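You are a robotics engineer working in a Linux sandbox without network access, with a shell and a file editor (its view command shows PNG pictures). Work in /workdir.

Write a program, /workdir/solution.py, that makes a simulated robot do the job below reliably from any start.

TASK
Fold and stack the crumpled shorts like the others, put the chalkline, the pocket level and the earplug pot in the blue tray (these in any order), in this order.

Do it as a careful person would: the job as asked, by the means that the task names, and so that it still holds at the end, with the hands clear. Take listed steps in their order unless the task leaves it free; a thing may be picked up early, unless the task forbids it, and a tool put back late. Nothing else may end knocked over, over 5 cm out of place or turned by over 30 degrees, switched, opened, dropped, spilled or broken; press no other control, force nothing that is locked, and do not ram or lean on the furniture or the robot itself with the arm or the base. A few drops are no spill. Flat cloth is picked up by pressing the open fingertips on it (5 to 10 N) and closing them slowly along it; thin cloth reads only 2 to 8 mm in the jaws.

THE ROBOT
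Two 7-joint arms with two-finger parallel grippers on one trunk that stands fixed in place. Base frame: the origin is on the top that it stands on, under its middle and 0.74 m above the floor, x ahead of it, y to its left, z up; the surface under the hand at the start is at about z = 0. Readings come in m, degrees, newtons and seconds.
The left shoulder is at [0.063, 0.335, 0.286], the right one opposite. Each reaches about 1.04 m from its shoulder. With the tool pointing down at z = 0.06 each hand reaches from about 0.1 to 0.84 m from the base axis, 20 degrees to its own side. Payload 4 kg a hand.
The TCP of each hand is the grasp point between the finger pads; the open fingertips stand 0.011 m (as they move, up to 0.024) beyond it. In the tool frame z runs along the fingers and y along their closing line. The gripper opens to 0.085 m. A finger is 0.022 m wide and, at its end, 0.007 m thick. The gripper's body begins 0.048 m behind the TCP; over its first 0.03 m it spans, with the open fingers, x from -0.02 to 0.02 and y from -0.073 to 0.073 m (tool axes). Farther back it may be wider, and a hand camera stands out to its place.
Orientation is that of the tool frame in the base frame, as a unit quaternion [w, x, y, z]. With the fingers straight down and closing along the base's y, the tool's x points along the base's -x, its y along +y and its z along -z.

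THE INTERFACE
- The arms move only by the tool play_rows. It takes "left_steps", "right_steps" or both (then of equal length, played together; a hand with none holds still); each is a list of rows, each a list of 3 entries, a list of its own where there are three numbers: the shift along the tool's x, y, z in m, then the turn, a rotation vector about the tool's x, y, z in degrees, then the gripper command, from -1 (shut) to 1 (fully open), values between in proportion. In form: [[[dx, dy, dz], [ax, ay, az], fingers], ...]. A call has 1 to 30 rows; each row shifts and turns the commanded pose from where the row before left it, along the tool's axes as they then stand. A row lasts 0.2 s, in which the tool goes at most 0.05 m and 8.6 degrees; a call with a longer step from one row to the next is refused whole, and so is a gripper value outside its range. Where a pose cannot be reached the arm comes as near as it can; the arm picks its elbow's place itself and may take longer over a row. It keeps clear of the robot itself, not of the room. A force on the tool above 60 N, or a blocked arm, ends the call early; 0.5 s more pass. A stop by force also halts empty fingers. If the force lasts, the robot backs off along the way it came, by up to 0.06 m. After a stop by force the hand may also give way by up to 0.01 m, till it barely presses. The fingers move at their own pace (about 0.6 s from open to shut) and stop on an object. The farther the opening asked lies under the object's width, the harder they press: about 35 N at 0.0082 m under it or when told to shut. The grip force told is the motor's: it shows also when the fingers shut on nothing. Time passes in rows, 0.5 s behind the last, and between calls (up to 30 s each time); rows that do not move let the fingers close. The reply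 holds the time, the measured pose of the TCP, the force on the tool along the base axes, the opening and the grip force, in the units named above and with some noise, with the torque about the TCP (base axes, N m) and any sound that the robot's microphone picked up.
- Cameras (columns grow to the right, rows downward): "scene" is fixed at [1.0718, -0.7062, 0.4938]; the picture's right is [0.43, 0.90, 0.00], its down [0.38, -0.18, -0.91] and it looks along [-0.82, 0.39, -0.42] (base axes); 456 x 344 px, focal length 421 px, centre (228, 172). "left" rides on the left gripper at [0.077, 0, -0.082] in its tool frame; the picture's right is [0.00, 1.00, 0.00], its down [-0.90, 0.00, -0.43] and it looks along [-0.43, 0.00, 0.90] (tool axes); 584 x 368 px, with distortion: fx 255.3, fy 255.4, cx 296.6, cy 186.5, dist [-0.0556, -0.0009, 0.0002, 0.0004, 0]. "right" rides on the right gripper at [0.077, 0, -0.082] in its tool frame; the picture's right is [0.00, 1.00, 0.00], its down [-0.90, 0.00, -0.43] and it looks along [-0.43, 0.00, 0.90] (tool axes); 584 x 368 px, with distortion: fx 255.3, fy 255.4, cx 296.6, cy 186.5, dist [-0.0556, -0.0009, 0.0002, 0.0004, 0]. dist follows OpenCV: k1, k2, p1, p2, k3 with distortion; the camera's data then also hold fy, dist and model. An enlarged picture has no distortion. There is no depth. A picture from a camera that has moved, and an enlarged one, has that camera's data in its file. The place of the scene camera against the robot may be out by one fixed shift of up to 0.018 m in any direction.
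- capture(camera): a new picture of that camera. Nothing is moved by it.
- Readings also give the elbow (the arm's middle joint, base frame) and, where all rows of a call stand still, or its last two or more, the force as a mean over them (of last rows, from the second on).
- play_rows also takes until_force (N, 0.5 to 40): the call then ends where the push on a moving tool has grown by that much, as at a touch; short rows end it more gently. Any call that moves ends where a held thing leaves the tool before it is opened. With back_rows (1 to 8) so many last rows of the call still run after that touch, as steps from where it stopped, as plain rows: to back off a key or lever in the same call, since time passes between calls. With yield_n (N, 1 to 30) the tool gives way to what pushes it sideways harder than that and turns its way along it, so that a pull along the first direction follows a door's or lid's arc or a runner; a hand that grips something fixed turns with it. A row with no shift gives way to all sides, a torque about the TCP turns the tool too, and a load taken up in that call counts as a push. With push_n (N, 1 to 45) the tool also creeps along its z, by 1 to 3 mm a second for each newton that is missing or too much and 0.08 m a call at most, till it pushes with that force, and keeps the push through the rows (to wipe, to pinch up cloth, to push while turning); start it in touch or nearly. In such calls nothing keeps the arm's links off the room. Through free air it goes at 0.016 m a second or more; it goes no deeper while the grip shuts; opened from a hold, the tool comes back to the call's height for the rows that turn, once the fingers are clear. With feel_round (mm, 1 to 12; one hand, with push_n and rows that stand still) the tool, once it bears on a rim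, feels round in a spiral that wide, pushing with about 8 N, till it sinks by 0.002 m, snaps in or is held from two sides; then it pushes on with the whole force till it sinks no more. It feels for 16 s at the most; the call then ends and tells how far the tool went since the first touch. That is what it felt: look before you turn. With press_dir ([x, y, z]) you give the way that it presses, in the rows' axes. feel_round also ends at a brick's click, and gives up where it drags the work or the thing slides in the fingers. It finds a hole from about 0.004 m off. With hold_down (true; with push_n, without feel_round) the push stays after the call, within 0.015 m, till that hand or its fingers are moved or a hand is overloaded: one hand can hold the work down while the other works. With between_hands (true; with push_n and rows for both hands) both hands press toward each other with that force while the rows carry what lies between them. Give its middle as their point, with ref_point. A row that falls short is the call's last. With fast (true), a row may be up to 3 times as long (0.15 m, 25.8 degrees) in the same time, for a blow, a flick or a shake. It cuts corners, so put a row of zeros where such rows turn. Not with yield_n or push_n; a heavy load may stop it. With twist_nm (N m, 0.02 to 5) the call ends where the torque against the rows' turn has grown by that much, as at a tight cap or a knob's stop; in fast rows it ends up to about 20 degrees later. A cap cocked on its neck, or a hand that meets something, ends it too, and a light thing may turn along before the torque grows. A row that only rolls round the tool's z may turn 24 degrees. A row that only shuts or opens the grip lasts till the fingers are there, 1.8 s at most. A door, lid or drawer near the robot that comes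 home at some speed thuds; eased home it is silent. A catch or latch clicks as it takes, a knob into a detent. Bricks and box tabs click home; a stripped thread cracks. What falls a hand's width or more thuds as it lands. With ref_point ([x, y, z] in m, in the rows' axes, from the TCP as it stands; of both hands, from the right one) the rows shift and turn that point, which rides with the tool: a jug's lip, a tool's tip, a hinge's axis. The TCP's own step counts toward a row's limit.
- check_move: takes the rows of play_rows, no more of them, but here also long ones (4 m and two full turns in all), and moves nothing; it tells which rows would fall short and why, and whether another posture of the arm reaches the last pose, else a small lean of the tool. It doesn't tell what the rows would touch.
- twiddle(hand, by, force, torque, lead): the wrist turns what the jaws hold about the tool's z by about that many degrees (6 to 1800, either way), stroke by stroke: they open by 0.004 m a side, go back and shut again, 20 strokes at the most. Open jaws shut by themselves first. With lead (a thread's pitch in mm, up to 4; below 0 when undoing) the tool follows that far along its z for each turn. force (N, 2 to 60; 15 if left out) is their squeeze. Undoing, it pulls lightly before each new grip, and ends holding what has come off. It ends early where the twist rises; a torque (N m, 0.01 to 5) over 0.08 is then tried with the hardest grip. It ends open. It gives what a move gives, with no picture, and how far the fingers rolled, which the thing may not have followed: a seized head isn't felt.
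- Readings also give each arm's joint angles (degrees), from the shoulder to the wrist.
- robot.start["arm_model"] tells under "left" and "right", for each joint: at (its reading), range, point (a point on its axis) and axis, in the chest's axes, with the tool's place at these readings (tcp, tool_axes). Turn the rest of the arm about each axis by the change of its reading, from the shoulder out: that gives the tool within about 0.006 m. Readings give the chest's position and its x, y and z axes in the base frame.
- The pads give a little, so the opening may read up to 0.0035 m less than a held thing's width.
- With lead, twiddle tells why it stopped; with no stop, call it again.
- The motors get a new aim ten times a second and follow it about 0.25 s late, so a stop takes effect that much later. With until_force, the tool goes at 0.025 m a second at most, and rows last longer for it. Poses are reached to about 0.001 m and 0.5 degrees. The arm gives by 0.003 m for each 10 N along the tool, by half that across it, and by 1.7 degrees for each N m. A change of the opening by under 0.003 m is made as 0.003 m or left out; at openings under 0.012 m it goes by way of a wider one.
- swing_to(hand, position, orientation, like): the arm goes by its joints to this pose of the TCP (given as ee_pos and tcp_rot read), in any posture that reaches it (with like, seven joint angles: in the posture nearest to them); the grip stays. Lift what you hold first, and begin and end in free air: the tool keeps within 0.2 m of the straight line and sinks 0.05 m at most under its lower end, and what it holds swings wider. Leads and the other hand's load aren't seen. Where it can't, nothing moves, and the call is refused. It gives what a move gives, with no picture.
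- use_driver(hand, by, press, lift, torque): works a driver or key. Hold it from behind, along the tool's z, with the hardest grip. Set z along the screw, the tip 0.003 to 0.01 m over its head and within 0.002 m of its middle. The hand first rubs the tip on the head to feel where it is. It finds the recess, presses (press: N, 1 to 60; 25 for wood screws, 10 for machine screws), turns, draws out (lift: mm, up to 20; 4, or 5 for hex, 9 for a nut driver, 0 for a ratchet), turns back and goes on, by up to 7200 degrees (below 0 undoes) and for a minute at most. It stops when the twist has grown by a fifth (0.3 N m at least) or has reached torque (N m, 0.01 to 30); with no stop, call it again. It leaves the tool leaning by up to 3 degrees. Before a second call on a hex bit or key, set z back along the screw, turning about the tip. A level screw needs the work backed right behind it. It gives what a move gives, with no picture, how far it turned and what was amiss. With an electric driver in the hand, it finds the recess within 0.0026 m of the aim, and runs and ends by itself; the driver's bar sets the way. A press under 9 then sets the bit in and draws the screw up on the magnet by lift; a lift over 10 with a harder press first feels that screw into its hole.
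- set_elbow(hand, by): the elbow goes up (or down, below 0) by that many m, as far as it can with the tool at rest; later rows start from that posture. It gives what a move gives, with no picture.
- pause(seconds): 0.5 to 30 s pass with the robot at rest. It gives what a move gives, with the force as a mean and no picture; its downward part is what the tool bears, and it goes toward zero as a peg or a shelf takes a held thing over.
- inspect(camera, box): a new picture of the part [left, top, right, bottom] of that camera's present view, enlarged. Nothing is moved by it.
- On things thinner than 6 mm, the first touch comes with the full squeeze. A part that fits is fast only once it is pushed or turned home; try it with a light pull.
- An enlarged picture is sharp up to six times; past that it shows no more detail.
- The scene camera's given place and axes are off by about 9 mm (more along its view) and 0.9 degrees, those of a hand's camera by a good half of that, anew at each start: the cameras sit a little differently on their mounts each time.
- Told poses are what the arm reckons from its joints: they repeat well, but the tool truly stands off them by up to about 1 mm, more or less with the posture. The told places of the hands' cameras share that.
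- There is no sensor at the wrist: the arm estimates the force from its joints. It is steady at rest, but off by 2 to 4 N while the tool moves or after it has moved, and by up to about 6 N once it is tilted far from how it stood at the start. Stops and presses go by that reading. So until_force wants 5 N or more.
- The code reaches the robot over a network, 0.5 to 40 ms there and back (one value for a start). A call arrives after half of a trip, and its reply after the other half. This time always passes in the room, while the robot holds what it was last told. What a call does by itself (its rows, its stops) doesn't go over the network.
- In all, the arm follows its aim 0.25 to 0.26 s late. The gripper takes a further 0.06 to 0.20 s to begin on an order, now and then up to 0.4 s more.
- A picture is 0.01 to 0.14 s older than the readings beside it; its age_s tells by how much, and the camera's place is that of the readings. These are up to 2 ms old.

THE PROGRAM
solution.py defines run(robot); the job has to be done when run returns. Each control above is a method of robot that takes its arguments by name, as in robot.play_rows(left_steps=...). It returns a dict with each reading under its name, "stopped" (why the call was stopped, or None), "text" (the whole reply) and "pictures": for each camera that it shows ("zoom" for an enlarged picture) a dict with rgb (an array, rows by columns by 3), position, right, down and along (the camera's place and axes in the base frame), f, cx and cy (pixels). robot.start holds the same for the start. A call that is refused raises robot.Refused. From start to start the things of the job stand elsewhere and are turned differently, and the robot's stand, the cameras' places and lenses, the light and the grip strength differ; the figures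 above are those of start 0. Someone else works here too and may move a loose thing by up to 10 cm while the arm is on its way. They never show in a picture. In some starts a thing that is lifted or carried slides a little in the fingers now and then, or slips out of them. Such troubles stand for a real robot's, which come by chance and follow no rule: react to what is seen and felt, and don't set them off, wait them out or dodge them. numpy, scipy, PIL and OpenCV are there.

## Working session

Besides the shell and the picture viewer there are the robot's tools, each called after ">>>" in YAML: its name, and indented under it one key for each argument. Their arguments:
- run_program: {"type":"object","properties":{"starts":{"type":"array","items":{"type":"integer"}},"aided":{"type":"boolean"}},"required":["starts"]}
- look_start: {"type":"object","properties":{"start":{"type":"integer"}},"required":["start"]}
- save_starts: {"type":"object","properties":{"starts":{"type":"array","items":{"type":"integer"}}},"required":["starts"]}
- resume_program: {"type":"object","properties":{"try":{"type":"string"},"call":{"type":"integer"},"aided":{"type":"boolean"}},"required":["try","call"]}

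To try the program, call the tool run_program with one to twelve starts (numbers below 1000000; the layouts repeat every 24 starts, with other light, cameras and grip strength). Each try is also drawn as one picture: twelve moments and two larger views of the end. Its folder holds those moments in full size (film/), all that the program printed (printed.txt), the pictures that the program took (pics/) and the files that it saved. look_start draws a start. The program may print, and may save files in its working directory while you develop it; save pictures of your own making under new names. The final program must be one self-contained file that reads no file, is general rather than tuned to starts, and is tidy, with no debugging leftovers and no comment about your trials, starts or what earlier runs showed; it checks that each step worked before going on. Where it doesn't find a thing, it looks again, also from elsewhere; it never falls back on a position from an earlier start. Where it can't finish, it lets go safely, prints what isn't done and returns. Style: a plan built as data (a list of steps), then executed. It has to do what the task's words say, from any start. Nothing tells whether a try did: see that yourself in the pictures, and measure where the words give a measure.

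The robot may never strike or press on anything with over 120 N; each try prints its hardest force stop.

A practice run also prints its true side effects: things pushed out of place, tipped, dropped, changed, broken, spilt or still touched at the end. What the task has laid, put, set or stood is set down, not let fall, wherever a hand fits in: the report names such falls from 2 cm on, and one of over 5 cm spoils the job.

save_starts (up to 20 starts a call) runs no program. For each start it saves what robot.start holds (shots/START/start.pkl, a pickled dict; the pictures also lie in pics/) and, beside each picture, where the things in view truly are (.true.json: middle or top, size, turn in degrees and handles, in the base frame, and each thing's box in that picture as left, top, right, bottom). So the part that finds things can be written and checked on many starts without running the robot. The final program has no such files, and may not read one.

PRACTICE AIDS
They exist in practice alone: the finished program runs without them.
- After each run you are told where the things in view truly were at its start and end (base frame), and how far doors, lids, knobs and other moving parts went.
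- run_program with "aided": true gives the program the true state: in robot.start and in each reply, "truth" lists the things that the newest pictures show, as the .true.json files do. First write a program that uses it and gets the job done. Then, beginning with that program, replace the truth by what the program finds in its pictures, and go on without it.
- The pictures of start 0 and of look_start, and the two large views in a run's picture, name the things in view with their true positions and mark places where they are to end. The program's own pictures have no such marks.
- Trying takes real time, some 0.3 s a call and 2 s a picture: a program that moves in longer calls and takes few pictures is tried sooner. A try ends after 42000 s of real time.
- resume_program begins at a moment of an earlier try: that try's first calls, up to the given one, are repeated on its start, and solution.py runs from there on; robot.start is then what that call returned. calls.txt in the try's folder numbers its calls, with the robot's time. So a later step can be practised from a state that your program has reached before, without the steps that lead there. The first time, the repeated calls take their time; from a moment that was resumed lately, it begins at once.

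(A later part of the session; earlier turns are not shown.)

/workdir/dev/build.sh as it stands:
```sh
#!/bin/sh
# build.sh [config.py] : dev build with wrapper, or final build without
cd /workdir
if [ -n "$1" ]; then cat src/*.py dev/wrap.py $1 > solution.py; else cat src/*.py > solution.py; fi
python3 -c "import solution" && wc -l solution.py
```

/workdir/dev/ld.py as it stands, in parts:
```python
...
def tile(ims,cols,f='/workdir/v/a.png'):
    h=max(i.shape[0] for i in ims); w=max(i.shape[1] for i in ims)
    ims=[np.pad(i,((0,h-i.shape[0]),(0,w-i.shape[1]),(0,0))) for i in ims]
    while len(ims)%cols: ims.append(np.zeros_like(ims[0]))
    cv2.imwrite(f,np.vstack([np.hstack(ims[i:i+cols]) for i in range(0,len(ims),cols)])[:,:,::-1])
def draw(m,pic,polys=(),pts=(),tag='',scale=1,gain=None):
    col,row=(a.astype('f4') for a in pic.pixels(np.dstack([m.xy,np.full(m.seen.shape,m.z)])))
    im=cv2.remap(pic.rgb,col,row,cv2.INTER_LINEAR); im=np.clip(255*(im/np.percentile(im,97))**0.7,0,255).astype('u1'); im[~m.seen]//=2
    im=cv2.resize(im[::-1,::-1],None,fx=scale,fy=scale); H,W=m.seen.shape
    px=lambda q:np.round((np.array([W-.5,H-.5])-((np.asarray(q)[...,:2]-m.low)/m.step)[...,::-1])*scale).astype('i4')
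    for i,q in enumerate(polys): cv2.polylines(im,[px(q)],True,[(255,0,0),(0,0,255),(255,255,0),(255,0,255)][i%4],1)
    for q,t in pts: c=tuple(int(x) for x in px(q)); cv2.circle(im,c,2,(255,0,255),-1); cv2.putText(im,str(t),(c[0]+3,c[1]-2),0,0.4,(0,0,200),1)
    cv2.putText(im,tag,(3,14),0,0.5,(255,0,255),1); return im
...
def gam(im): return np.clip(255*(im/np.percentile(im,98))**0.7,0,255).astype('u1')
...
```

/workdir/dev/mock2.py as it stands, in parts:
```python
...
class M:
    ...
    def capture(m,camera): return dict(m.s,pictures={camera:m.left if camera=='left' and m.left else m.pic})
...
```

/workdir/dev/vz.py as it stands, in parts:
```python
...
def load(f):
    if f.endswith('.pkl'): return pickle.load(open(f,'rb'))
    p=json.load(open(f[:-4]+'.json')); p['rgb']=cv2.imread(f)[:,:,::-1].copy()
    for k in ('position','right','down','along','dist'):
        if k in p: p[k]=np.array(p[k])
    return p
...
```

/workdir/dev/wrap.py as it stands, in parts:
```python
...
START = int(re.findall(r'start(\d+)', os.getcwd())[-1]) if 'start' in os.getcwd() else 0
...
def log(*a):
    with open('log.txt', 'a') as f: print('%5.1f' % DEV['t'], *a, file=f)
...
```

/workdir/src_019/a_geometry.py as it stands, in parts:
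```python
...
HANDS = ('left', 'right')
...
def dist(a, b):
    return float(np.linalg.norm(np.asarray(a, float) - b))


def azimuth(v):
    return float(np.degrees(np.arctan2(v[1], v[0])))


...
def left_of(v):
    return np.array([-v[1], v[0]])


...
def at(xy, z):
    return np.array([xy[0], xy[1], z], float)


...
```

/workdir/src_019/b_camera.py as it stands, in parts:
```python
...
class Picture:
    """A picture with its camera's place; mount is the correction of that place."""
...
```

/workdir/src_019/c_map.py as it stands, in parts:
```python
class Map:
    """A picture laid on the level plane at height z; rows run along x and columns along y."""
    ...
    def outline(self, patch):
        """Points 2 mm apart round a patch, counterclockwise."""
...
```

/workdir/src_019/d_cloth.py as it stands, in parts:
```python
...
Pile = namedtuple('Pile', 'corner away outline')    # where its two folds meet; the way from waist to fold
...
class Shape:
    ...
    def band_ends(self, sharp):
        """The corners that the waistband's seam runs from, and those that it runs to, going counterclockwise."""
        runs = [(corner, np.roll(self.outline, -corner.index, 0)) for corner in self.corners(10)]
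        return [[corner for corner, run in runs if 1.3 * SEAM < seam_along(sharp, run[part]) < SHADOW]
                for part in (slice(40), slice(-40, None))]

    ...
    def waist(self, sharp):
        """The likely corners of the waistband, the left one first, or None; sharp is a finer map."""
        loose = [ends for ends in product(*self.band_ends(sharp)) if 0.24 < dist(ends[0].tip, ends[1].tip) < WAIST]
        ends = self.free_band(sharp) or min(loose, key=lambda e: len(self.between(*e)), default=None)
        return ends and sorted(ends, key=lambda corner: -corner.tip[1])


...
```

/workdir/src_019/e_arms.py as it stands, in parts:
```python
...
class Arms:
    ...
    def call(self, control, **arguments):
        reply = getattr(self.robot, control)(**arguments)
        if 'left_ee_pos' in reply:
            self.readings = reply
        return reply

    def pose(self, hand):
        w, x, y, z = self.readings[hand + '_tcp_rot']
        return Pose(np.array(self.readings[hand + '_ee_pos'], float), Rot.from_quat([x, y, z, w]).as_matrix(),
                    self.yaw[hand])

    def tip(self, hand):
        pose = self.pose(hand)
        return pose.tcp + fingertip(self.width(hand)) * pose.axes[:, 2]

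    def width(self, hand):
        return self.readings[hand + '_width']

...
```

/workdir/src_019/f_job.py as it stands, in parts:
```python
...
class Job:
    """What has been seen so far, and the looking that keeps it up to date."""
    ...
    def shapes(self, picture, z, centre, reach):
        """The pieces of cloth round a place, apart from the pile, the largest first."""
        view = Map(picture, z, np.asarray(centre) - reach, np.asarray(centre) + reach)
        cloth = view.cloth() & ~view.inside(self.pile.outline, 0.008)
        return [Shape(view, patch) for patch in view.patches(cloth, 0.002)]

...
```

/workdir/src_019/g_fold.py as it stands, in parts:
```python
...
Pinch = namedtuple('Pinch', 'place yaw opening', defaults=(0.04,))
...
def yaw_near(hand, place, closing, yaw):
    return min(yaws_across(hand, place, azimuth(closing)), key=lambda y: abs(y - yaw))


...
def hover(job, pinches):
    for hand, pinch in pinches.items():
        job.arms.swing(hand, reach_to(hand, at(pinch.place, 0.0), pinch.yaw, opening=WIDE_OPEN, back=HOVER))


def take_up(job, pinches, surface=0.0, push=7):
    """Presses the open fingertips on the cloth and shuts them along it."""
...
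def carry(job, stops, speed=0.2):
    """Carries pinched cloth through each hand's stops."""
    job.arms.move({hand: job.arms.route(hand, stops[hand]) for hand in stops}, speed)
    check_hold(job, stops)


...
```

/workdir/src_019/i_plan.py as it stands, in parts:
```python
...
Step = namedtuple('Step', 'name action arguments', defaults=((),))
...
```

View /workdir/v/a.png

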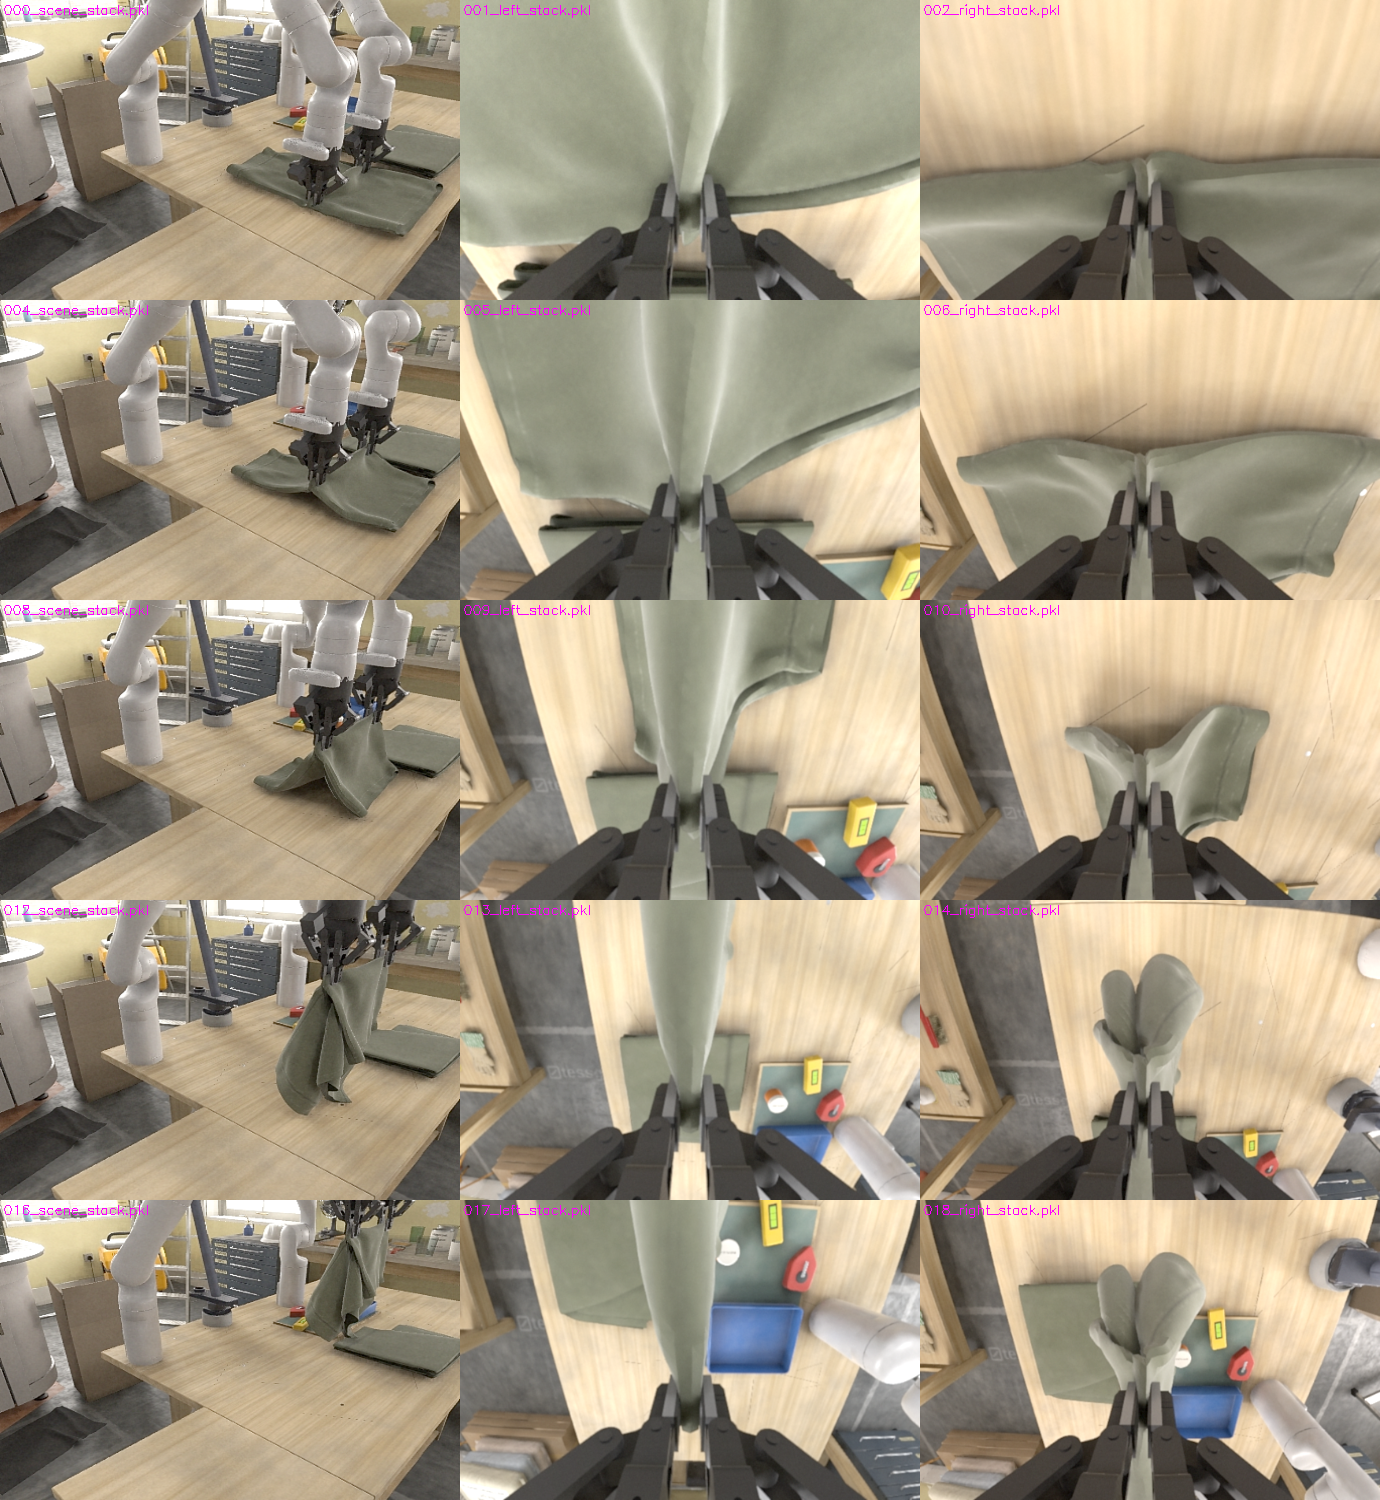

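```bash
cd /workdir && cat > /tmp/p6.py <<'E'
exec(open('dev/ld.py').read())
def L(f,m=np.zeros(6)):
    d=json.load(open(f[:-3]+'json')); d['rgb']=np.ascontiguousarray(cv2.imread(f)[:,:,::-1]); return Picture(d,m)
S=pickle.load(open('dev/s60.pkl','rb'))
fs=sorted(glob.glob('runs/019_start60/pics/*.png')); ims=[]
class R: start={}
job=Job(R); job.pile=Pile(*S['pile'])
for i,f in enumerate(fs):
    if 'zoom' in f and 'right' in fs[i-1] and i>12:
        p=L(fs[i-1],S['mount']['right']); z=L(f,S['mount']['right'])
        sh=job.shapes(p,0.006,np.array([0.5,-0.3]),0.5)[0]
        sharp=Map(z,0.006,sh.outline.min(0),sh.outline.max(0),0.001)
        a,b=sh.band_ends(sharp); w=sh.waist(sharp)
        v=Map(p,0.006,[0.26,-0.72],[0.76,0.04],0.002)
        ims.append(draw(v,p,[np.array([c.tip for c in w])] if w else [],[(c.tip,'s') for c in a]+[(c.tip,'e') for c in b],os.path.basename(f)[:3],1))
print(len(ims)); tile(ims[1:],4)
E
python3 /tmp/p6.py
```

```text
33
```

View /workdir/v/a.png

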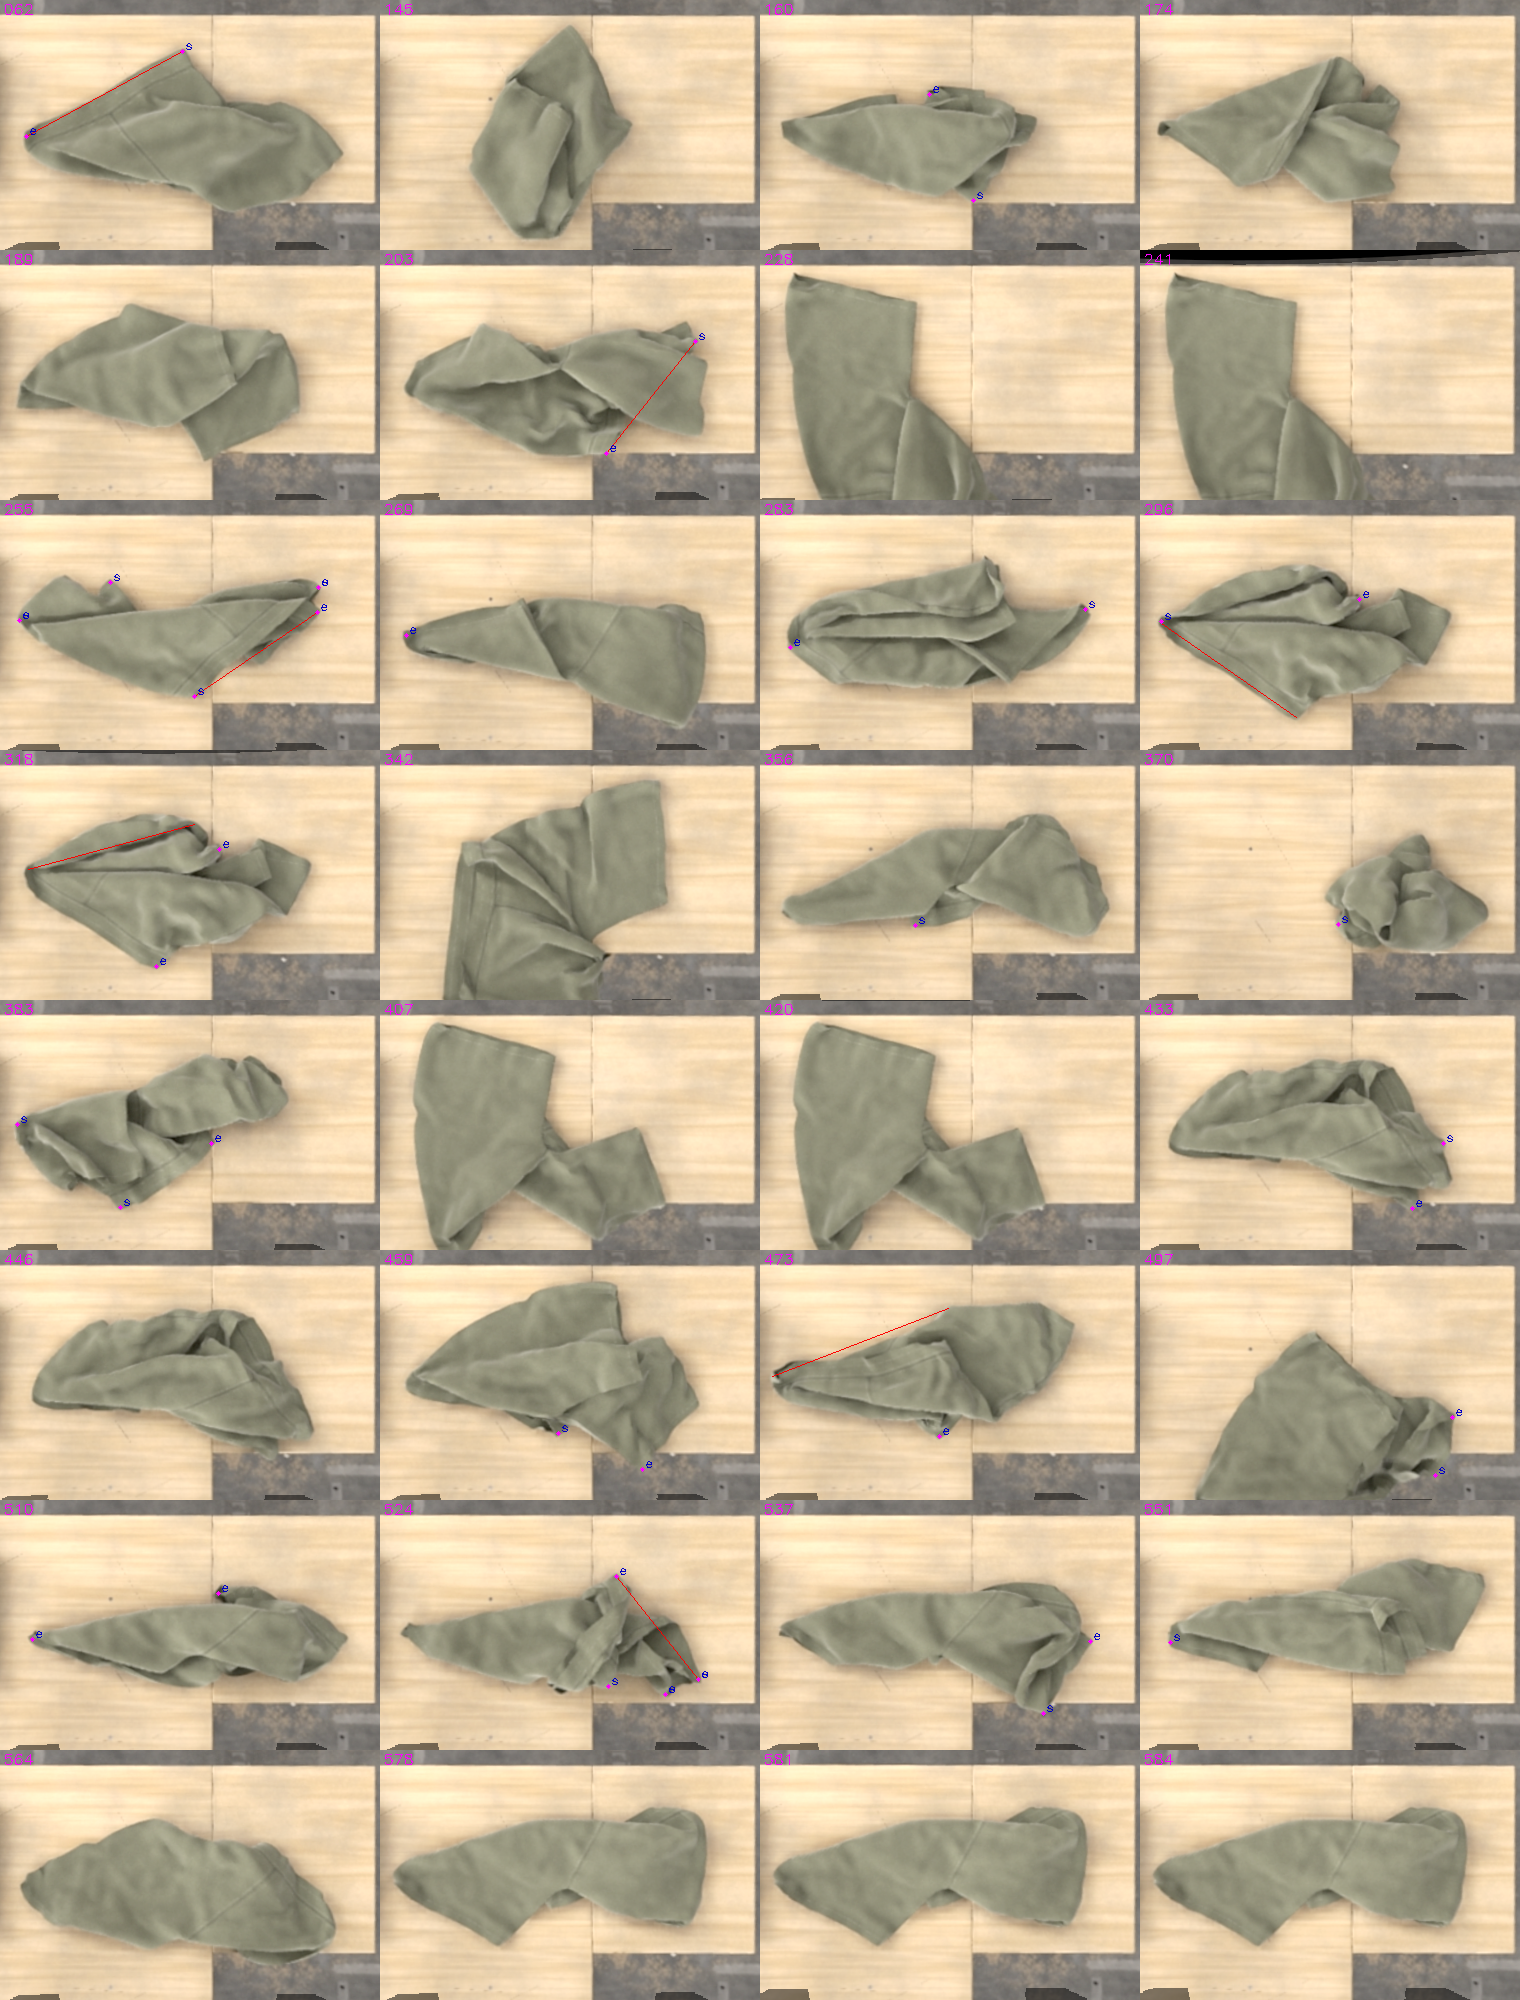

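```bash
cd /workdir && cat > dev/c4.py <<'E'
def configure():
    import json
    g = globals(); S = pickle.load(open(f'/workdir/dev/s{START}.pkl', 'rb'))
    RUN = int(re.findall(r'(\d+)_start', os.getcwd())[-1])
    V = json.load(open('/workdir/dev/var.json')).get(str(RUN)) or json.load(open('/workdir/dev/var.json'))['*']
    def views(job, cams=('left',)):
        for c in cams: job.arms.call('capture', camera=c)
    def stack(job):
        arms = job.arms
        arms.mount = S['mount']; job.pile = Pile(*S['pile']); job.edge = S['edge']
        for h in HANDS: arms.yaw[h] = azimuth(arms.pose(h).axes[:, 0])
        way, closed_end, open_end = S['half']; across = left_of(way)
        right, left = closed_end + 0.02 * across, open_end - V['depth'] * across + V.get('dx', 0) * way
        pinches = {'right': Pinch(right, yaw_near('right', right, way, -90), 0.05),
                   'left': Pinch(left, yaw_near('left', left, way, V.get('yaw', -45)) + V.get('turn', 0), V['opening'])}
        log(V)
        if 'yaw' in V: hover(job, {'left': pinches['left']})
        take_up(job, pinches, surface=0.004, push=V.get('push', 7))
        if V.get('pics'): views(job)
        for z in V.get('lifts', [0.32]):
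            carry(job, {hand: [(at(arms.tip(hand), z), arms.yaw[hand])] for hand in HANDS})
            if V.get('pics'): views(job)
        t = [x for x in arms.robot.r.capture(camera='scene')['truth'] if 'own_corners' in x][0]['own_corners']
        print(V, 'width', arms.width('left'), 'GH %.3f AB %.3f' % (dist(t[0], t[1]), dist(t[2], t[3])))
    g['PLAN'] = [Step('stack', stack)]; g['FOLDING'] = []; g['TRIES'] = 1; g['let_go'] = lambda job: None
E
cat > dev/var.json <<'E'
{"21":{"depth":0.028,"opening":0.07,"yaw":90,"pics":1,"lifts":[0.04,0.07,0.11,0.32]},
 "22":{"depth":0.020,"opening":0.07},
 "23":{"depth":0.036,"opening":0.07},
 "24":{"depth":0.028,"opening":0.085},
 "25":{"depth":0.028,"opening":0.07,"push":10},
 "26":{"depth":0.012,"opening":0.07},
 "*":{"depth":0.028,"opening":0.07}}
E
dev/build.sh dev/c4.py
```

```text
1453 solution.py
```

>>> resume_program:
  try: "019_start60"
  call: 87
  aided: true

```text
start 60: the program ran to its end; ended at 236 s after 18 calls; force stops 0; side effects: work shorts is still touched; picture: runs/021_start60/film.png
truly, at the start (base frame, m): green work shorts middle [0.519, -0.532, 0.033], its own corners (two of the hem, then the upper outer ends) [[0.569, -0.547, 0.001], [0.577, -0.429, 0.001], [0.471, -0.403, 0.003], [0.428, -0.548, 0.003]], the middle of its top edge [0.511, -0.453, 0.001], 18% lying open; chalkline middle [0.163, 0.228, 0.023], turned -96.0 degrees; pocket level middle [0.237, 0.145, 0.019], turned 103.0 degrees; earplug pot middle [0.317, 0.207, 0.029], turned 1.0 degrees; folded green shorts middle [0.531, 0.21, 0.024], turned 91.0 degrees; folded green shorts middle [0.55, 0.225, 0.008], turned 89.0 degrees; pocket job board middle [0.247, 0.291, 0.005], turned 1.0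 degrees; blue tray middle [0.245, 0.376, 0.029], turned 1.0 degrees
truly, at the end (base frame, m): green work shorts middle [0.508, -0.127, 0.217], its own corners (two of the hem, then the upper outer ends) [[0.501, 0.022, 0.134], [0.553, 0.015, 0.147], [0.468, -0.083, 0.089], [0.475, -0.092, 0.075]], the middle of its top edge [0.436, -0.238, 0.101], 11% lying open; chalkline middle [0.163, 0.228, 0.023], turned -96.0 degrees; pocket level middle [0.237, 0.145, 0.019], turned 103.0 degrees; folded green shorts middle [0.531, 0.21, 0.024], turned 91.0 degrees; folded green shorts middle [0.55, 0.225, 0.008], turned 89.0 degrees
{'depth': 0.028, 'opening': 0.07, 'yaw': 90, 'pics': 1, 'lifts': [0.04, 0.07, 0.11, 0.32]} width 0.0092 GH 0.053 AB 0.018
```

```bash
cd /workdir; cut -c1-220 runs/021_start60/log.txt
```

```text
  0.0 == stack #0
  0.0 {'depth': 0.028, 'opening': 0.07, 'yaw': 90, 'pics': 1, 'lifts': [0.04, 0.07, 0.11, 0.32]}
231.1 took [('r', [0.514, -0.227, 0.006], -90, 0.0085, 32.1), ('l', [0.519, -0.018, 0.006], 90, 0.0108, 31.0)] [(0.05, -90), (0.07, 90)]
232.1 carried [('l', [0.518, -0.016, 0.035], 90, 0.0092, 26.8), ('r', [0.513, -0.228, 0.037], -90, 0.006, 25.0)] [[43.7, 50.4, 12.9], [12.6, 39.1, -0.1]]
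232.1 001_scene_stack-carry #7 [[0.689, 0.028, 0.005], [0.685, 0.022, 0.02], [0.285, -0.081, 0.017], [0.284, -0.086, 0.01]] [0.291, -0.244, 0.016] 0.063
232.9 carried [('l', [0.518, -0.016, 0.071], 90, 0.0092, 26.6), ('r', [0.513, -0.228, 0.07], -90, 0.006, 25.1)] [[44.0, 47.6, 13.6], [12.3, 35.4, -0.2]]
232.9 003_scene_stack-carry #10 [[0.673, 0.028, 0.005], [0.669, 0.021, 0.02], [0.305, -0.078, 0.016], [0.303, -0.083, 0.01]] [0.307, -0.241, 0.015] 0.098
233.7 carried [('l', [0.518, -0.015, 0.11], 90, 0.0092, 25.6), ('r', [0.513, -0.228, 0.11], -90, 0.006, 24.9)] [[44.6, 44.5, 14.4], [12.6, 31.7, 0.2]]
233.7 005_scene_stack-carry #13 [[0.638, 0.029, 0.004], [0.634, 0.023, 0.019], [0.336, -0.078, 0.015], [0.335, -0.083, 0.01]] [0.335, -0.241, 0.014] 0.137
235.6 carried [('l', [0.517, -0.016, 0.319], 90, 0.0092, 25.9), ('r', [0.514, -0.227, 0.32], -90, 0.006, 25.1)] [[43.3, 38.5, 16.0], [13.7, 21.4, 1.7]]
235.6 007_scene_stack-carry #16 [[0.498, 0.021, 0.133], [0.547, 0.015, 0.145], [0.465, -0.085, 0.089], [0.472, -0.094, 0.075]] [0.44, -0.242, 0.1] 0.346
235.6 end, real 250 s
```

```bash
cd /workdir; ls runs | tail -4; python3 - <<'E'
exec(open('dev/ld.py').read())
fs=sorted(glob.glob('runs/021_start60/p/*left*.pkl')); ims=[]
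for f in fs:
    p,t,m,n=pickle.load(open(f,'rb')); p['rgb']=cv2.imdecode(p['rgb'],1)
    im=gam(p['rgb']); cv2.putText(im,os.path.basename(f),(3,14),0,0.45,(255,0,255),1); ims.append(im)
tile(ims,2)
E
```

```text
019_start70
019_start71
020_start60
021_start60
```

View /workdir/v/a.png

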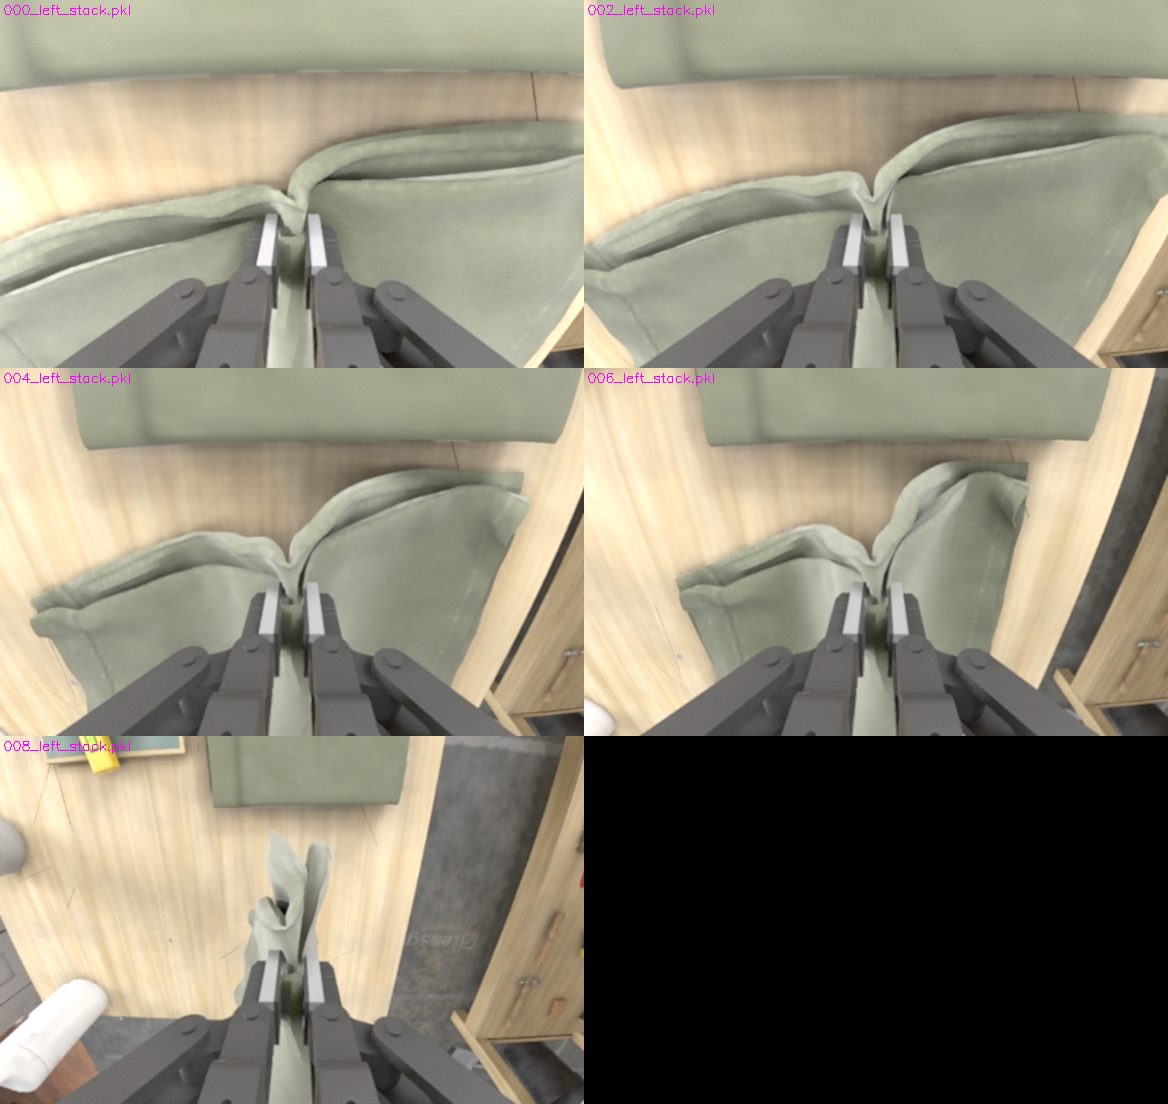

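>>> resume_program:
  try: "019_start60"
  call: 87
  aided: true

```text
start 60: the program ran to its end; ended at 224 s after 6 calls; force stops 0; side effects: work shorts is still touched; picture: runs/022_start60/film.png
truly, at the start (base frame, m): green work shorts middle [0.519, -0.532, 0.033], its own corners (two of the hem, then the upper outer ends) [[0.569, -0.547, 0.001], [0.577, -0.429, 0.001], [0.471, -0.403, 0.003], [0.428, -0.548, 0.003]], the middle of its top edge [0.511, -0.453, 0.001], 18% lying open; chalkline middle [0.163, 0.228, 0.023], turned -96.0 degrees; pocket level middle [0.237, 0.145, 0.019], turned 103.0 degrees; earplug pot middle [0.317, 0.207, 0.029], turned 1.0 degrees; folded green shorts middle [0.531, 0.21, 0.024], turned 91.0 degrees; folded green shorts middle [0.55, 0.225, 0.008], turned 89.0 degrees; pocket job board middle [0.247, 0.291, 0.005], turned 1.0 degrees; blue tray middle [0.245, 0.376, 0.029], turned 1.0 degrees
truly, at the end (base frame, m): green work shorts middle [0.506, -0.126, 0.214], its own corners (two of the hem, then the upper outer ends) [[0.487, 0.027, 0.141], [0.533, 0.017, 0.141], [0.454, -0.081, 0.088], [0.466, -0.085, 0.074]], the middle of its top edge [0.446, -0.241, 0.094], 11% lying open; chalkline middle [0.163, 0.228, 0.023], turned -96.0 degrees; blue tray top [0.245, 0.376, 0.013], turned 1.0 degrees; pocket level middle [0.237, 0.145, 0.019], turned 103.0 degrees; earplug pot middle [0.317, 0.207, 0.029], turned 1.0 degrees; folded green shorts middle [0.531, 0.21, 0.024], turned 91.0 degrees; folded green shorts middle [0.55, 0.225, 0.008], turned 89.0 degrees
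{'depth': 0.02, 'opening': 0.07} width 0.008 GH 0.046 AB 0.020
```

>>> resume_program:
  try: "019_start60"
  call: 87
  aided: true

```text
start 60: the program ran to its end; ended at 227 s after 6 calls; force stops 0; side effects: work shorts is still touched; picture: runs/023_start60/film.png
truly, at the start (base frame, m): green work shorts middle [0.519, -0.532, 0.033], its own corners (two of the hem, then the upper outer ends) [[0.569, -0.547, 0.001], [0.577, -0.429, 0.001], [0.471, -0.403, 0.003], [0.428, -0.548, 0.003]], the middle of its top edge [0.511, -0.453, 0.001], 18% lying open; chalkline middle [0.163, 0.228, 0.023], turned -96.0 degrees; pocket level middle [0.237, 0.145, 0.019], turned 103.0 degrees; earplug pot middle [0.317, 0.207, 0.029], turned 1.0 degrees; folded green shorts middle [0.531, 0.21, 0.024], turned 91.0 degrees; folded green shorts middle [0.55, 0.225, 0.008], turned 89.0 degrees; pocket job board middle [0.247, 0.291, 0.005], turned 1.0 degrees; blue tray middle [0.245, 0.376, 0.029], turned 1.0 degrees
truly, at the end (base frame, m): green work shorts middle [0.51, -0.127, 0.214], its own corners (two of the hem, then the upper outer ends) [[0.508, 0.025, 0.131], [0.562, 0.008, 0.144], [0.469, -0.081, 0.085], [0.479, -0.088, 0.076]], the middle of its top edge [0.45, -0.238, 0.094], 11% lying open; chalkline middle [0.163, 0.228, 0.023], turned -96.0 degrees; blue tray top [0.245, 0.376, 0.013], turned 1.0 degrees; pocket level middle [0.237, 0.145, 0.019], turned 103.0 degrees; earplug pot middle [0.317, 0.207, 0.029], turned 1.0 degrees; folded green shorts middle [0.531, 0.21, 0.024], turned 91.0 degrees; folded green shorts middle [0.55, 0.225, 0.008], turned 89.0 degrees
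{'depth': 0.036, 'opening': 0.07} width 0.0085 GH 0.058 AB 0.015
```

>>> resume_program:
  try: "019_start60"
  call: 87
  aided: true

```text
start 60: the program ran to its end; ended at 227 s after 6 calls; force stops 0; side effects: work shorts is still touched; picture: runs/024_start60/film.png
truly, at the start (base frame, m): green work shorts middle [0.519, -0.532, 0.033], its own corners (two of the hem, then the upper outer ends) [[0.569, -0.547, 0.001], [0.577, -0.429, 0.001], [0.471, -0.403, 0.003], [0.428, -0.548, 0.003]], the middle of its top edge [0.511, -0.453, 0.001], 18% lying open; chalkline middle [0.163, 0.228, 0.023], turned -96.0 degrees; pocket level middle [0.237, 0.145, 0.019], turned 103.0 degrees; earplug pot middle [0.317, 0.207, 0.029], turned 1.0 degrees; folded green shorts middle [0.531, 0.21, 0.024], turned 91.0 degrees; folded green shorts middle [0.55, 0.225, 0.008], turned 89.0 degrees; pocket job board middle [0.247, 0.291, 0.005], turned 1.0 degrees; blue tray middle [0.245, 0.376, 0.029], turned 1.0 degrees
truly, at the end (base frame, m): green work shorts middle [0.507, -0.127, 0.216], its own corners (two of the hem, then the upper outer ends) [[0.504, 0.023, 0.138], [0.553, 0.008, 0.148], [0.464, -0.08, 0.087], [0.468, -0.09, 0.078]], the middle of its top edge [0.438, -0.238, 0.097], 11% lying open; chalkline middle [0.163, 0.228, 0.023], turned -96.0 degrees; blue tray top [0.245, 0.376, 0.013], turned 1.0 degrees; pocket level middle [0.237, 0.145, 0.019], turned 103.0 degrees; earplug pot middle [0.317, 0.207, 0.029], turned 1.0 degrees; folded green shorts middle [0.531, 0.21, 0.024], turned 91.0 degrees; folded green shorts middle [0.55, 0.225, 0.008], turned 89.0 degrees
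{'depth': 0.028, 'opening': 0.085} width 0.0103 GH 0.052 AB 0.014
```

>>> resume_program:
  try: "019_start60"
  call: 87
  aided: true

```text
start 60: the program ran to its end; ended at 224 s after 6 calls; force stops 0; side effects: work shorts is still touched; picture: runs/025_start60/film.png
truly, at the start (base frame, m): green work shorts middle [0.519, -0.532, 0.033], its own corners (two of the hem, then the upper outer ends) [[0.569, -0.547, 0.001], [0.577, -0.429, 0.001], [0.471, -0.403, 0.003], [0.428, -0.548, 0.003]], the middle of its top edge [0.511, -0.453, 0.001], 18% lying open; chalkline middle [0.163, 0.228, 0.023], turned -96.0 degrees; pocket level middle [0.237, 0.145, 0.019], turned 103.0 degrees; earplug pot middle [0.317, 0.207, 0.029], turned 1.0 degrees; folded green shorts middle [0.531, 0.21, 0.024], turned 91.0 degrees; folded green shorts middle [0.55, 0.225, 0.008], turned 89.0 degrees; pocket job board middle [0.247, 0.291, 0.005], turned 1.0 degrees; blue tray middle [0.245, 0.376, 0.029], turned 1.0 degrees
truly, at the end (base frame, m): green work shorts middle [0.507, -0.175, 0.183], its own corners (two of the hem, then the upper outer ends) [[0.475, -0.201, 0.002], [0.538, 0.013, 0.136], [0.472, -0.09, 0.079], [0.523, -0.263, 0.029]], the middle of its top edge [0.411, -0.237, 0.102], 13% lying open; chalkline middle [0.163, 0.228, 0.023], turned -96.0 degrees; blue tray top [0.245, 0.376, 0.013], turned 1.0 degrees; pocket level middle [0.237, 0.145, 0.019], turned 103.0 degrees; earplug pot middle [0.317, 0.207, 0.029], turned 1.0 degrees; folded green shorts middle [0.531, 0.21, 0.024], turned 91.0 degrees; folded green shorts middle [0.55, 0.225, 0.008], turned 89.0 degrees
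{'depth': 0.028, 'opening': 0.07, 'push': 10} width 0.0097 GH 0.259 AB 0.186
```

>>> resume_program:
  try: "019_start60"
  call: 87
  aided: true

```text
start 60: the program ran to its end; ended at 227 s after 6 calls; force stops 0; side effects: work shorts is still touched; picture: runs/026_start60/film.png
truly, at the start (base frame, m): green work shorts middle [0.519, -0.532, 0.033], its own corners (two of the hem, then the upper outer ends) [[0.569, -0.547, 0.001], [0.577, -0.429, 0.001], [0.471, -0.403, 0.003], [0.428, -0.548, 0.003]], the middle of its top edge [0.511, -0.453, 0.001], 18% lying open; chalkline middle [0.163, 0.228, 0.023], turned -96.0 degrees; pocket level middle [0.237, 0.145, 0.019], turned 103.0 degrees; earplug pot middle [0.317, 0.207, 0.029], turned 1.0 degrees; folded green shorts middle [0.531, 0.21, 0.024], turned 91.0 degrees; folded green shorts middle [0.55, 0.225, 0.008], turned 89.0 degrees; pocket job board middle [0.247, 0.291, 0.005], turned 1.0 degrees; blue tray middle [0.245, 0.376, 0.029], turned 1.0 degrees
truly, at the end (base frame, m): green work shorts middle [0.505, -0.127, 0.214], its own corners (two of the hem, then the upper outer ends) [[0.489, 0.029, 0.141], [0.535, 0.018, 0.141], [0.459, -0.085, 0.086], [0.472, -0.087, 0.072]], the middle of its top edge [0.448, -0.242, 0.093], 11% lying open; chalkline middle [0.163, 0.228, 0.023], turned -96.0 degrees; blue tray top [0.245, 0.376, 0.013], turned 1.0 degrees; pocket level middle [0.237, 0.145, 0.019], turned 103.0 degrees; earplug pot middle [0.317, 0.207, 0.029], turned 1.0 degrees; folded green shorts middle [0.531, 0.21, 0.024], turned 91.0 degrees; folded green shorts middle [0.55, 0.225, 0.008], turned 89.0 degrees
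{'depth': 0.012, 'opening': 0.07} width 0.0087 GH 0.046 AB 0.018
```

>>> resume_program:
  try: "019_start60"
  call: 87
  aided: true

```text
start 60: the program ran to its end; ended at 227 s after 6 calls; force stops 0; side effects: work shorts is still touched; picture: runs/027_start60/film.png
truly, at the start (base frame, m): green work shorts middle [0.519, -0.532, 0.033], its own corners (two of the hem, then the upper outer ends) [[0.569, -0.547, 0.001], [0.577, -0.429, 0.001], [0.471, -0.403, 0.003], [0.428, -0.548, 0.003]], the middle of its top edge [0.511, -0.453, 0.001], 18% lying open; chalkline middle [0.163, 0.228, 0.023], turned -96.0 degrees; pocket level middle [0.237, 0.145, 0.019], turned 103.0 degrees; earplug pot middle [0.317, 0.207, 0.029], turned 1.0 degrees; folded green shorts middle [0.531, 0.21, 0.024], turned 91.0 degrees; folded green shorts middle [0.55, 0.225, 0.008], turned 89.0 degrees; pocket job board middle [0.247, 0.291, 0.005], turned 1.0 degrees; blue tray middle [0.245, 0.376, 0.029], turned 1.0 degrees
truly, at the end (base frame, m): green work shorts middle [0.506, -0.129, 0.214], its own corners (two of the hem, then the upper outer ends) [[0.49, 0.021, 0.132], [0.546, 0.013, 0.142], [0.464, -0.085, 0.086], [0.467, -0.095, 0.073]], the middle of its top edge [0.436, -0.242, 0.1], 11% lying open; chalkline middle [0.163, 0.228, 0.023], turned -96.0 degrees; blue tray top [0.245, 0.376, 0.013], turned 1.0 degrees; pocket level middle [0.237, 0.145, 0.019], turned 103.0 degrees; earplug pot middle [0.317, 0.207, 0.029], turned 1.0 degrees; folded green shorts middle [0.531, 0.21, 0.024], turned 91.0 degrees; folded green shorts middle [0.55, 0.225, 0.008], turned 89.0 degrees
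{'depth': 0.028, 'opening': 0.07} width 0.008 GH 0.058 AB 0.017
```

```bash
cd /workdir
python3 - <<'E'
import re,glob
for f in sorted(glob.glob('/workdir/runs/01[3-7]_start*/log.txt')):
    L=open(f).read().split('\n')
    for i,l in enumerate(L):
        if ' half ' in l:
            for m in L[i+1:i+4]:
                if 'took' in m and m.count("('")==2: print(f[14:26].rstrip('/lo'), re.sub(r'\[[-\d\., ]+\], ','',m)[:130]); break
E
```

```text
013_start1 230.0 took [('l', -3, 0.0037, 34.8), ('r', -93, 0.0065, 10.3)] [(0.06, -93, 6), (0.05, -3, 0)]
013_start1 258.9 took [('l', -91, 0.0093, 33.7), ('r', -91, 0.004, 35.1)] [(0.07, -1, 0), (0.05, -1, 0)]
013_start12 223.1 took [('l', -3, 0.0101, 41.4), ('r', -93, 0.0097, 44.0)] [(0.06, -93, 6), (0.05, -3, 0)]
013_start13 220.4 took [('l', -93, 0.0075, 22.0), ('r', -93, 0.0083, 19.1)] [(0.07, -3, 0), (0.05, -3, 0)]
013_start16 218.0 took [('l', -94, 0.0095, 22.0), ('r', -94, 0.0043, 4.3)] [(0.07, -4, 0), (0.05, -4, 0)]
013_start19 228.0 took [('l', 43, 0.0079, 15.8), ('r', -92, 0.0096, 22.9)] [(0.07, -47, 4), (0.05, -2, 0)]
013_start2 216.9 took [('l', -95, 0.0072, 23.3), ('r', -95, 0.0029, 5.8)] [(0.07, -5, 0), (0.05, -5, 0)]
013_start21 230.6 took [('l', -5, 0.0108, 42.2), ('r', -95, 0.0058, 32.0)] [(0.06, -95, 6), (0.05, -5, 0)]
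013_start3 224.7 took [('l', -93, 0.0105, 24.5), ('r', -93, 0.0084, 27.6)] [(0.07, -3, 0), (0.05, -3, 0)]
013_start5 218.9 took [('l', 43, 0.005, 6.1), ('r', -92, 0.0072, 11.6)] [(0.07, -47, 4), (0.05, -2, 0)]
013_start8 229.1 took [('l', -6, 0.0079, 28.9), ('r', -96, 0.006, 13.7)] [(0.06, -96, 6), (0.05, -6, 0)]
014_start5 231.8 took [('l', -93, 0.0072, 21.2), ('r', -93, 0.0068, 19.8)] [(0.07, -3, 0), (0.05, -3, 0)]
015_start0 247.0 took [('l', -92, 0.0089, 11.2), ('r', -92, 0.0089, 32.3)] [(0.07, -2), (0.05, -2)]
015_start1 246.8 took [('l', -93, 0.0077, 16.3), ('r', -93, 0.0084, 15.5)] [(0.07, -3), (0.05, -3)]
015_start10 235.2 took [('l', -92, 0.0128, 23.2), ('r', -92, 0.0085, 24.0)] [(0.07, -2), (0.05, -2)]
015_start12 239.4 took [('l', -91, 0.0065, 21.9), ('r', -91, 0.0076, 21.4)] [(0.07, -1), (0.05, -1)]
015_start19 240.0 took [('l', -95, 0.0076, 17.5), ('r', -95, 0.006, 16.8)] [(0.07, -5), (0.05, -5)]
015_start5 234.4 took [('l', -95, 0.0101, 25.9), ('r', -95, 0.0072, 8.6)] [(0.07, -5), (0.05, -5)]
015_start7 233.4 took [('l', -92, 0.0097, 30.9), ('r', -92, 0.0097, 29.6)] [(0.07, -2), (0.05, -2)]
015_start8 244.9 took [('l', -93, 0.0067, 15.2), ('r', -93, 0.0041, 10.5)] [(0.07, -3), (0.05, -3)]
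015_start9 245.2 took [('l', -93, 0.0077, 18.4), ('r', -93, 0.0096, 25.8)] [(0.07, -3), (0.05, -3)]
016_start24 225.5 took [('l', -87, 0.0087, 29.4), ('r', -87, 0.0091, 37.7)] [(0.07, 3), (0.05, 3)]
016_start27 226.1 took [('l', -93, 0.0081, 17.3), ('r', -93, 0.0084, 17.4)] [(0.07, -3), (0.05, -3)]
016_start28 230.9 took [('l', -90, 0.0092, 19.8), ('r', -90, 0.0101, 19.4)] [(0.07, 0), (0.05, 0)]
016_start30 220.3 took [('l', -92, 0.0077, 16.8), ('r', -92, 0.0077, 17.4)] [(0.07, -2), (0.05, -2)]
016_start38 222.1 took [('l', -94, 0.0067, 17.8), ('r', -94, 0.0073, 23.4)] [(0.07, -4), (0.05, -4)]
016_start40 227.6 took [('l', -92, 0.0079, 40.9), ('r', -92, 0.0059, 17.8)] [(0.07, -2), (0.05, -2)]
016_start41 220.8 took [('l', -87, 0.0075, 6.2), ('r', -87, 0.0073, 18.4)] [(0.07, 3), (0.05, 3)]
016_start42 238.5 took [('l', -91, 0.0076, 10.0), ('r', -91, 0.0055, 27.8)] [(0.07, -1), (0.05, -1)]
016_start44 220.4 took [('l', -89, 0.0067, 27.8), ('r', -89, 0.0064, 29.6)] [(0.07, 1), (0.05, 1)]
016_start45 238.4 took [('l', -89, 0.0084, 16.9), ('r', -89, 0.0103, 19.0)] [(0.07, 1), (0.05, 1)]
016_start46 234.0 took [('l', -91, 0.0072, 34.3), ('r', -91, 0.0084, 39.6)] [(0.07, -1), (0.05, -1)]
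017_start11 228.8 took [('r', -91, 0.0101, 26.6), ('l', -91, 0.0063, 20.5)] [(0.05, -91), (0.07, -91)]
017_start13 216.9 took [('r', -91, 0.0104, 23.1), ('l', -91, 0.0075, 23.7)] [(0.05, -91), (0.07, -91)]
017_start15 225.8 took [('r', -92, 0.0068, 18.0), ('l', -92, 0.0104, 27.3)] [(0.05, -92), (0.07, -92)]
017_start18 229.7 took [('r', -90, 0.0043, 39.7), ('l', -90, 0.008, 33.2)] [(0.05, -90), (0.07, -90)]
017_start2 218.8 took [('r', -89, 0.0116, 33.4), ('l', -89, 0.0065, 22.1)] [(0.05, -89), (0.07, -89)]
017_start23 226.5 took [('r', -92, 0.0067, 18.1), ('l', -92, 0.0067, 37.4)] [(0.05, -92), (0.07, -92)]
017_start7 220.6 took [('r', -86, 0.0076, 15.4), ('l', -86, 0.0076, 26.3)] [(0.05, -86), (0.07, -86)]
017_start7 514.3 took [('r', -86, 0.0124, 30.0), ('l', -86, 0.0076, 30.1)] [(0.05, -86), (0.07, -86)]
017_start9 231.3 took [('r', -88, 0.009, 19.6), ('l', -88, 0.0099, 22.6)] [(0.05, -88), (0.07, -88)]
```

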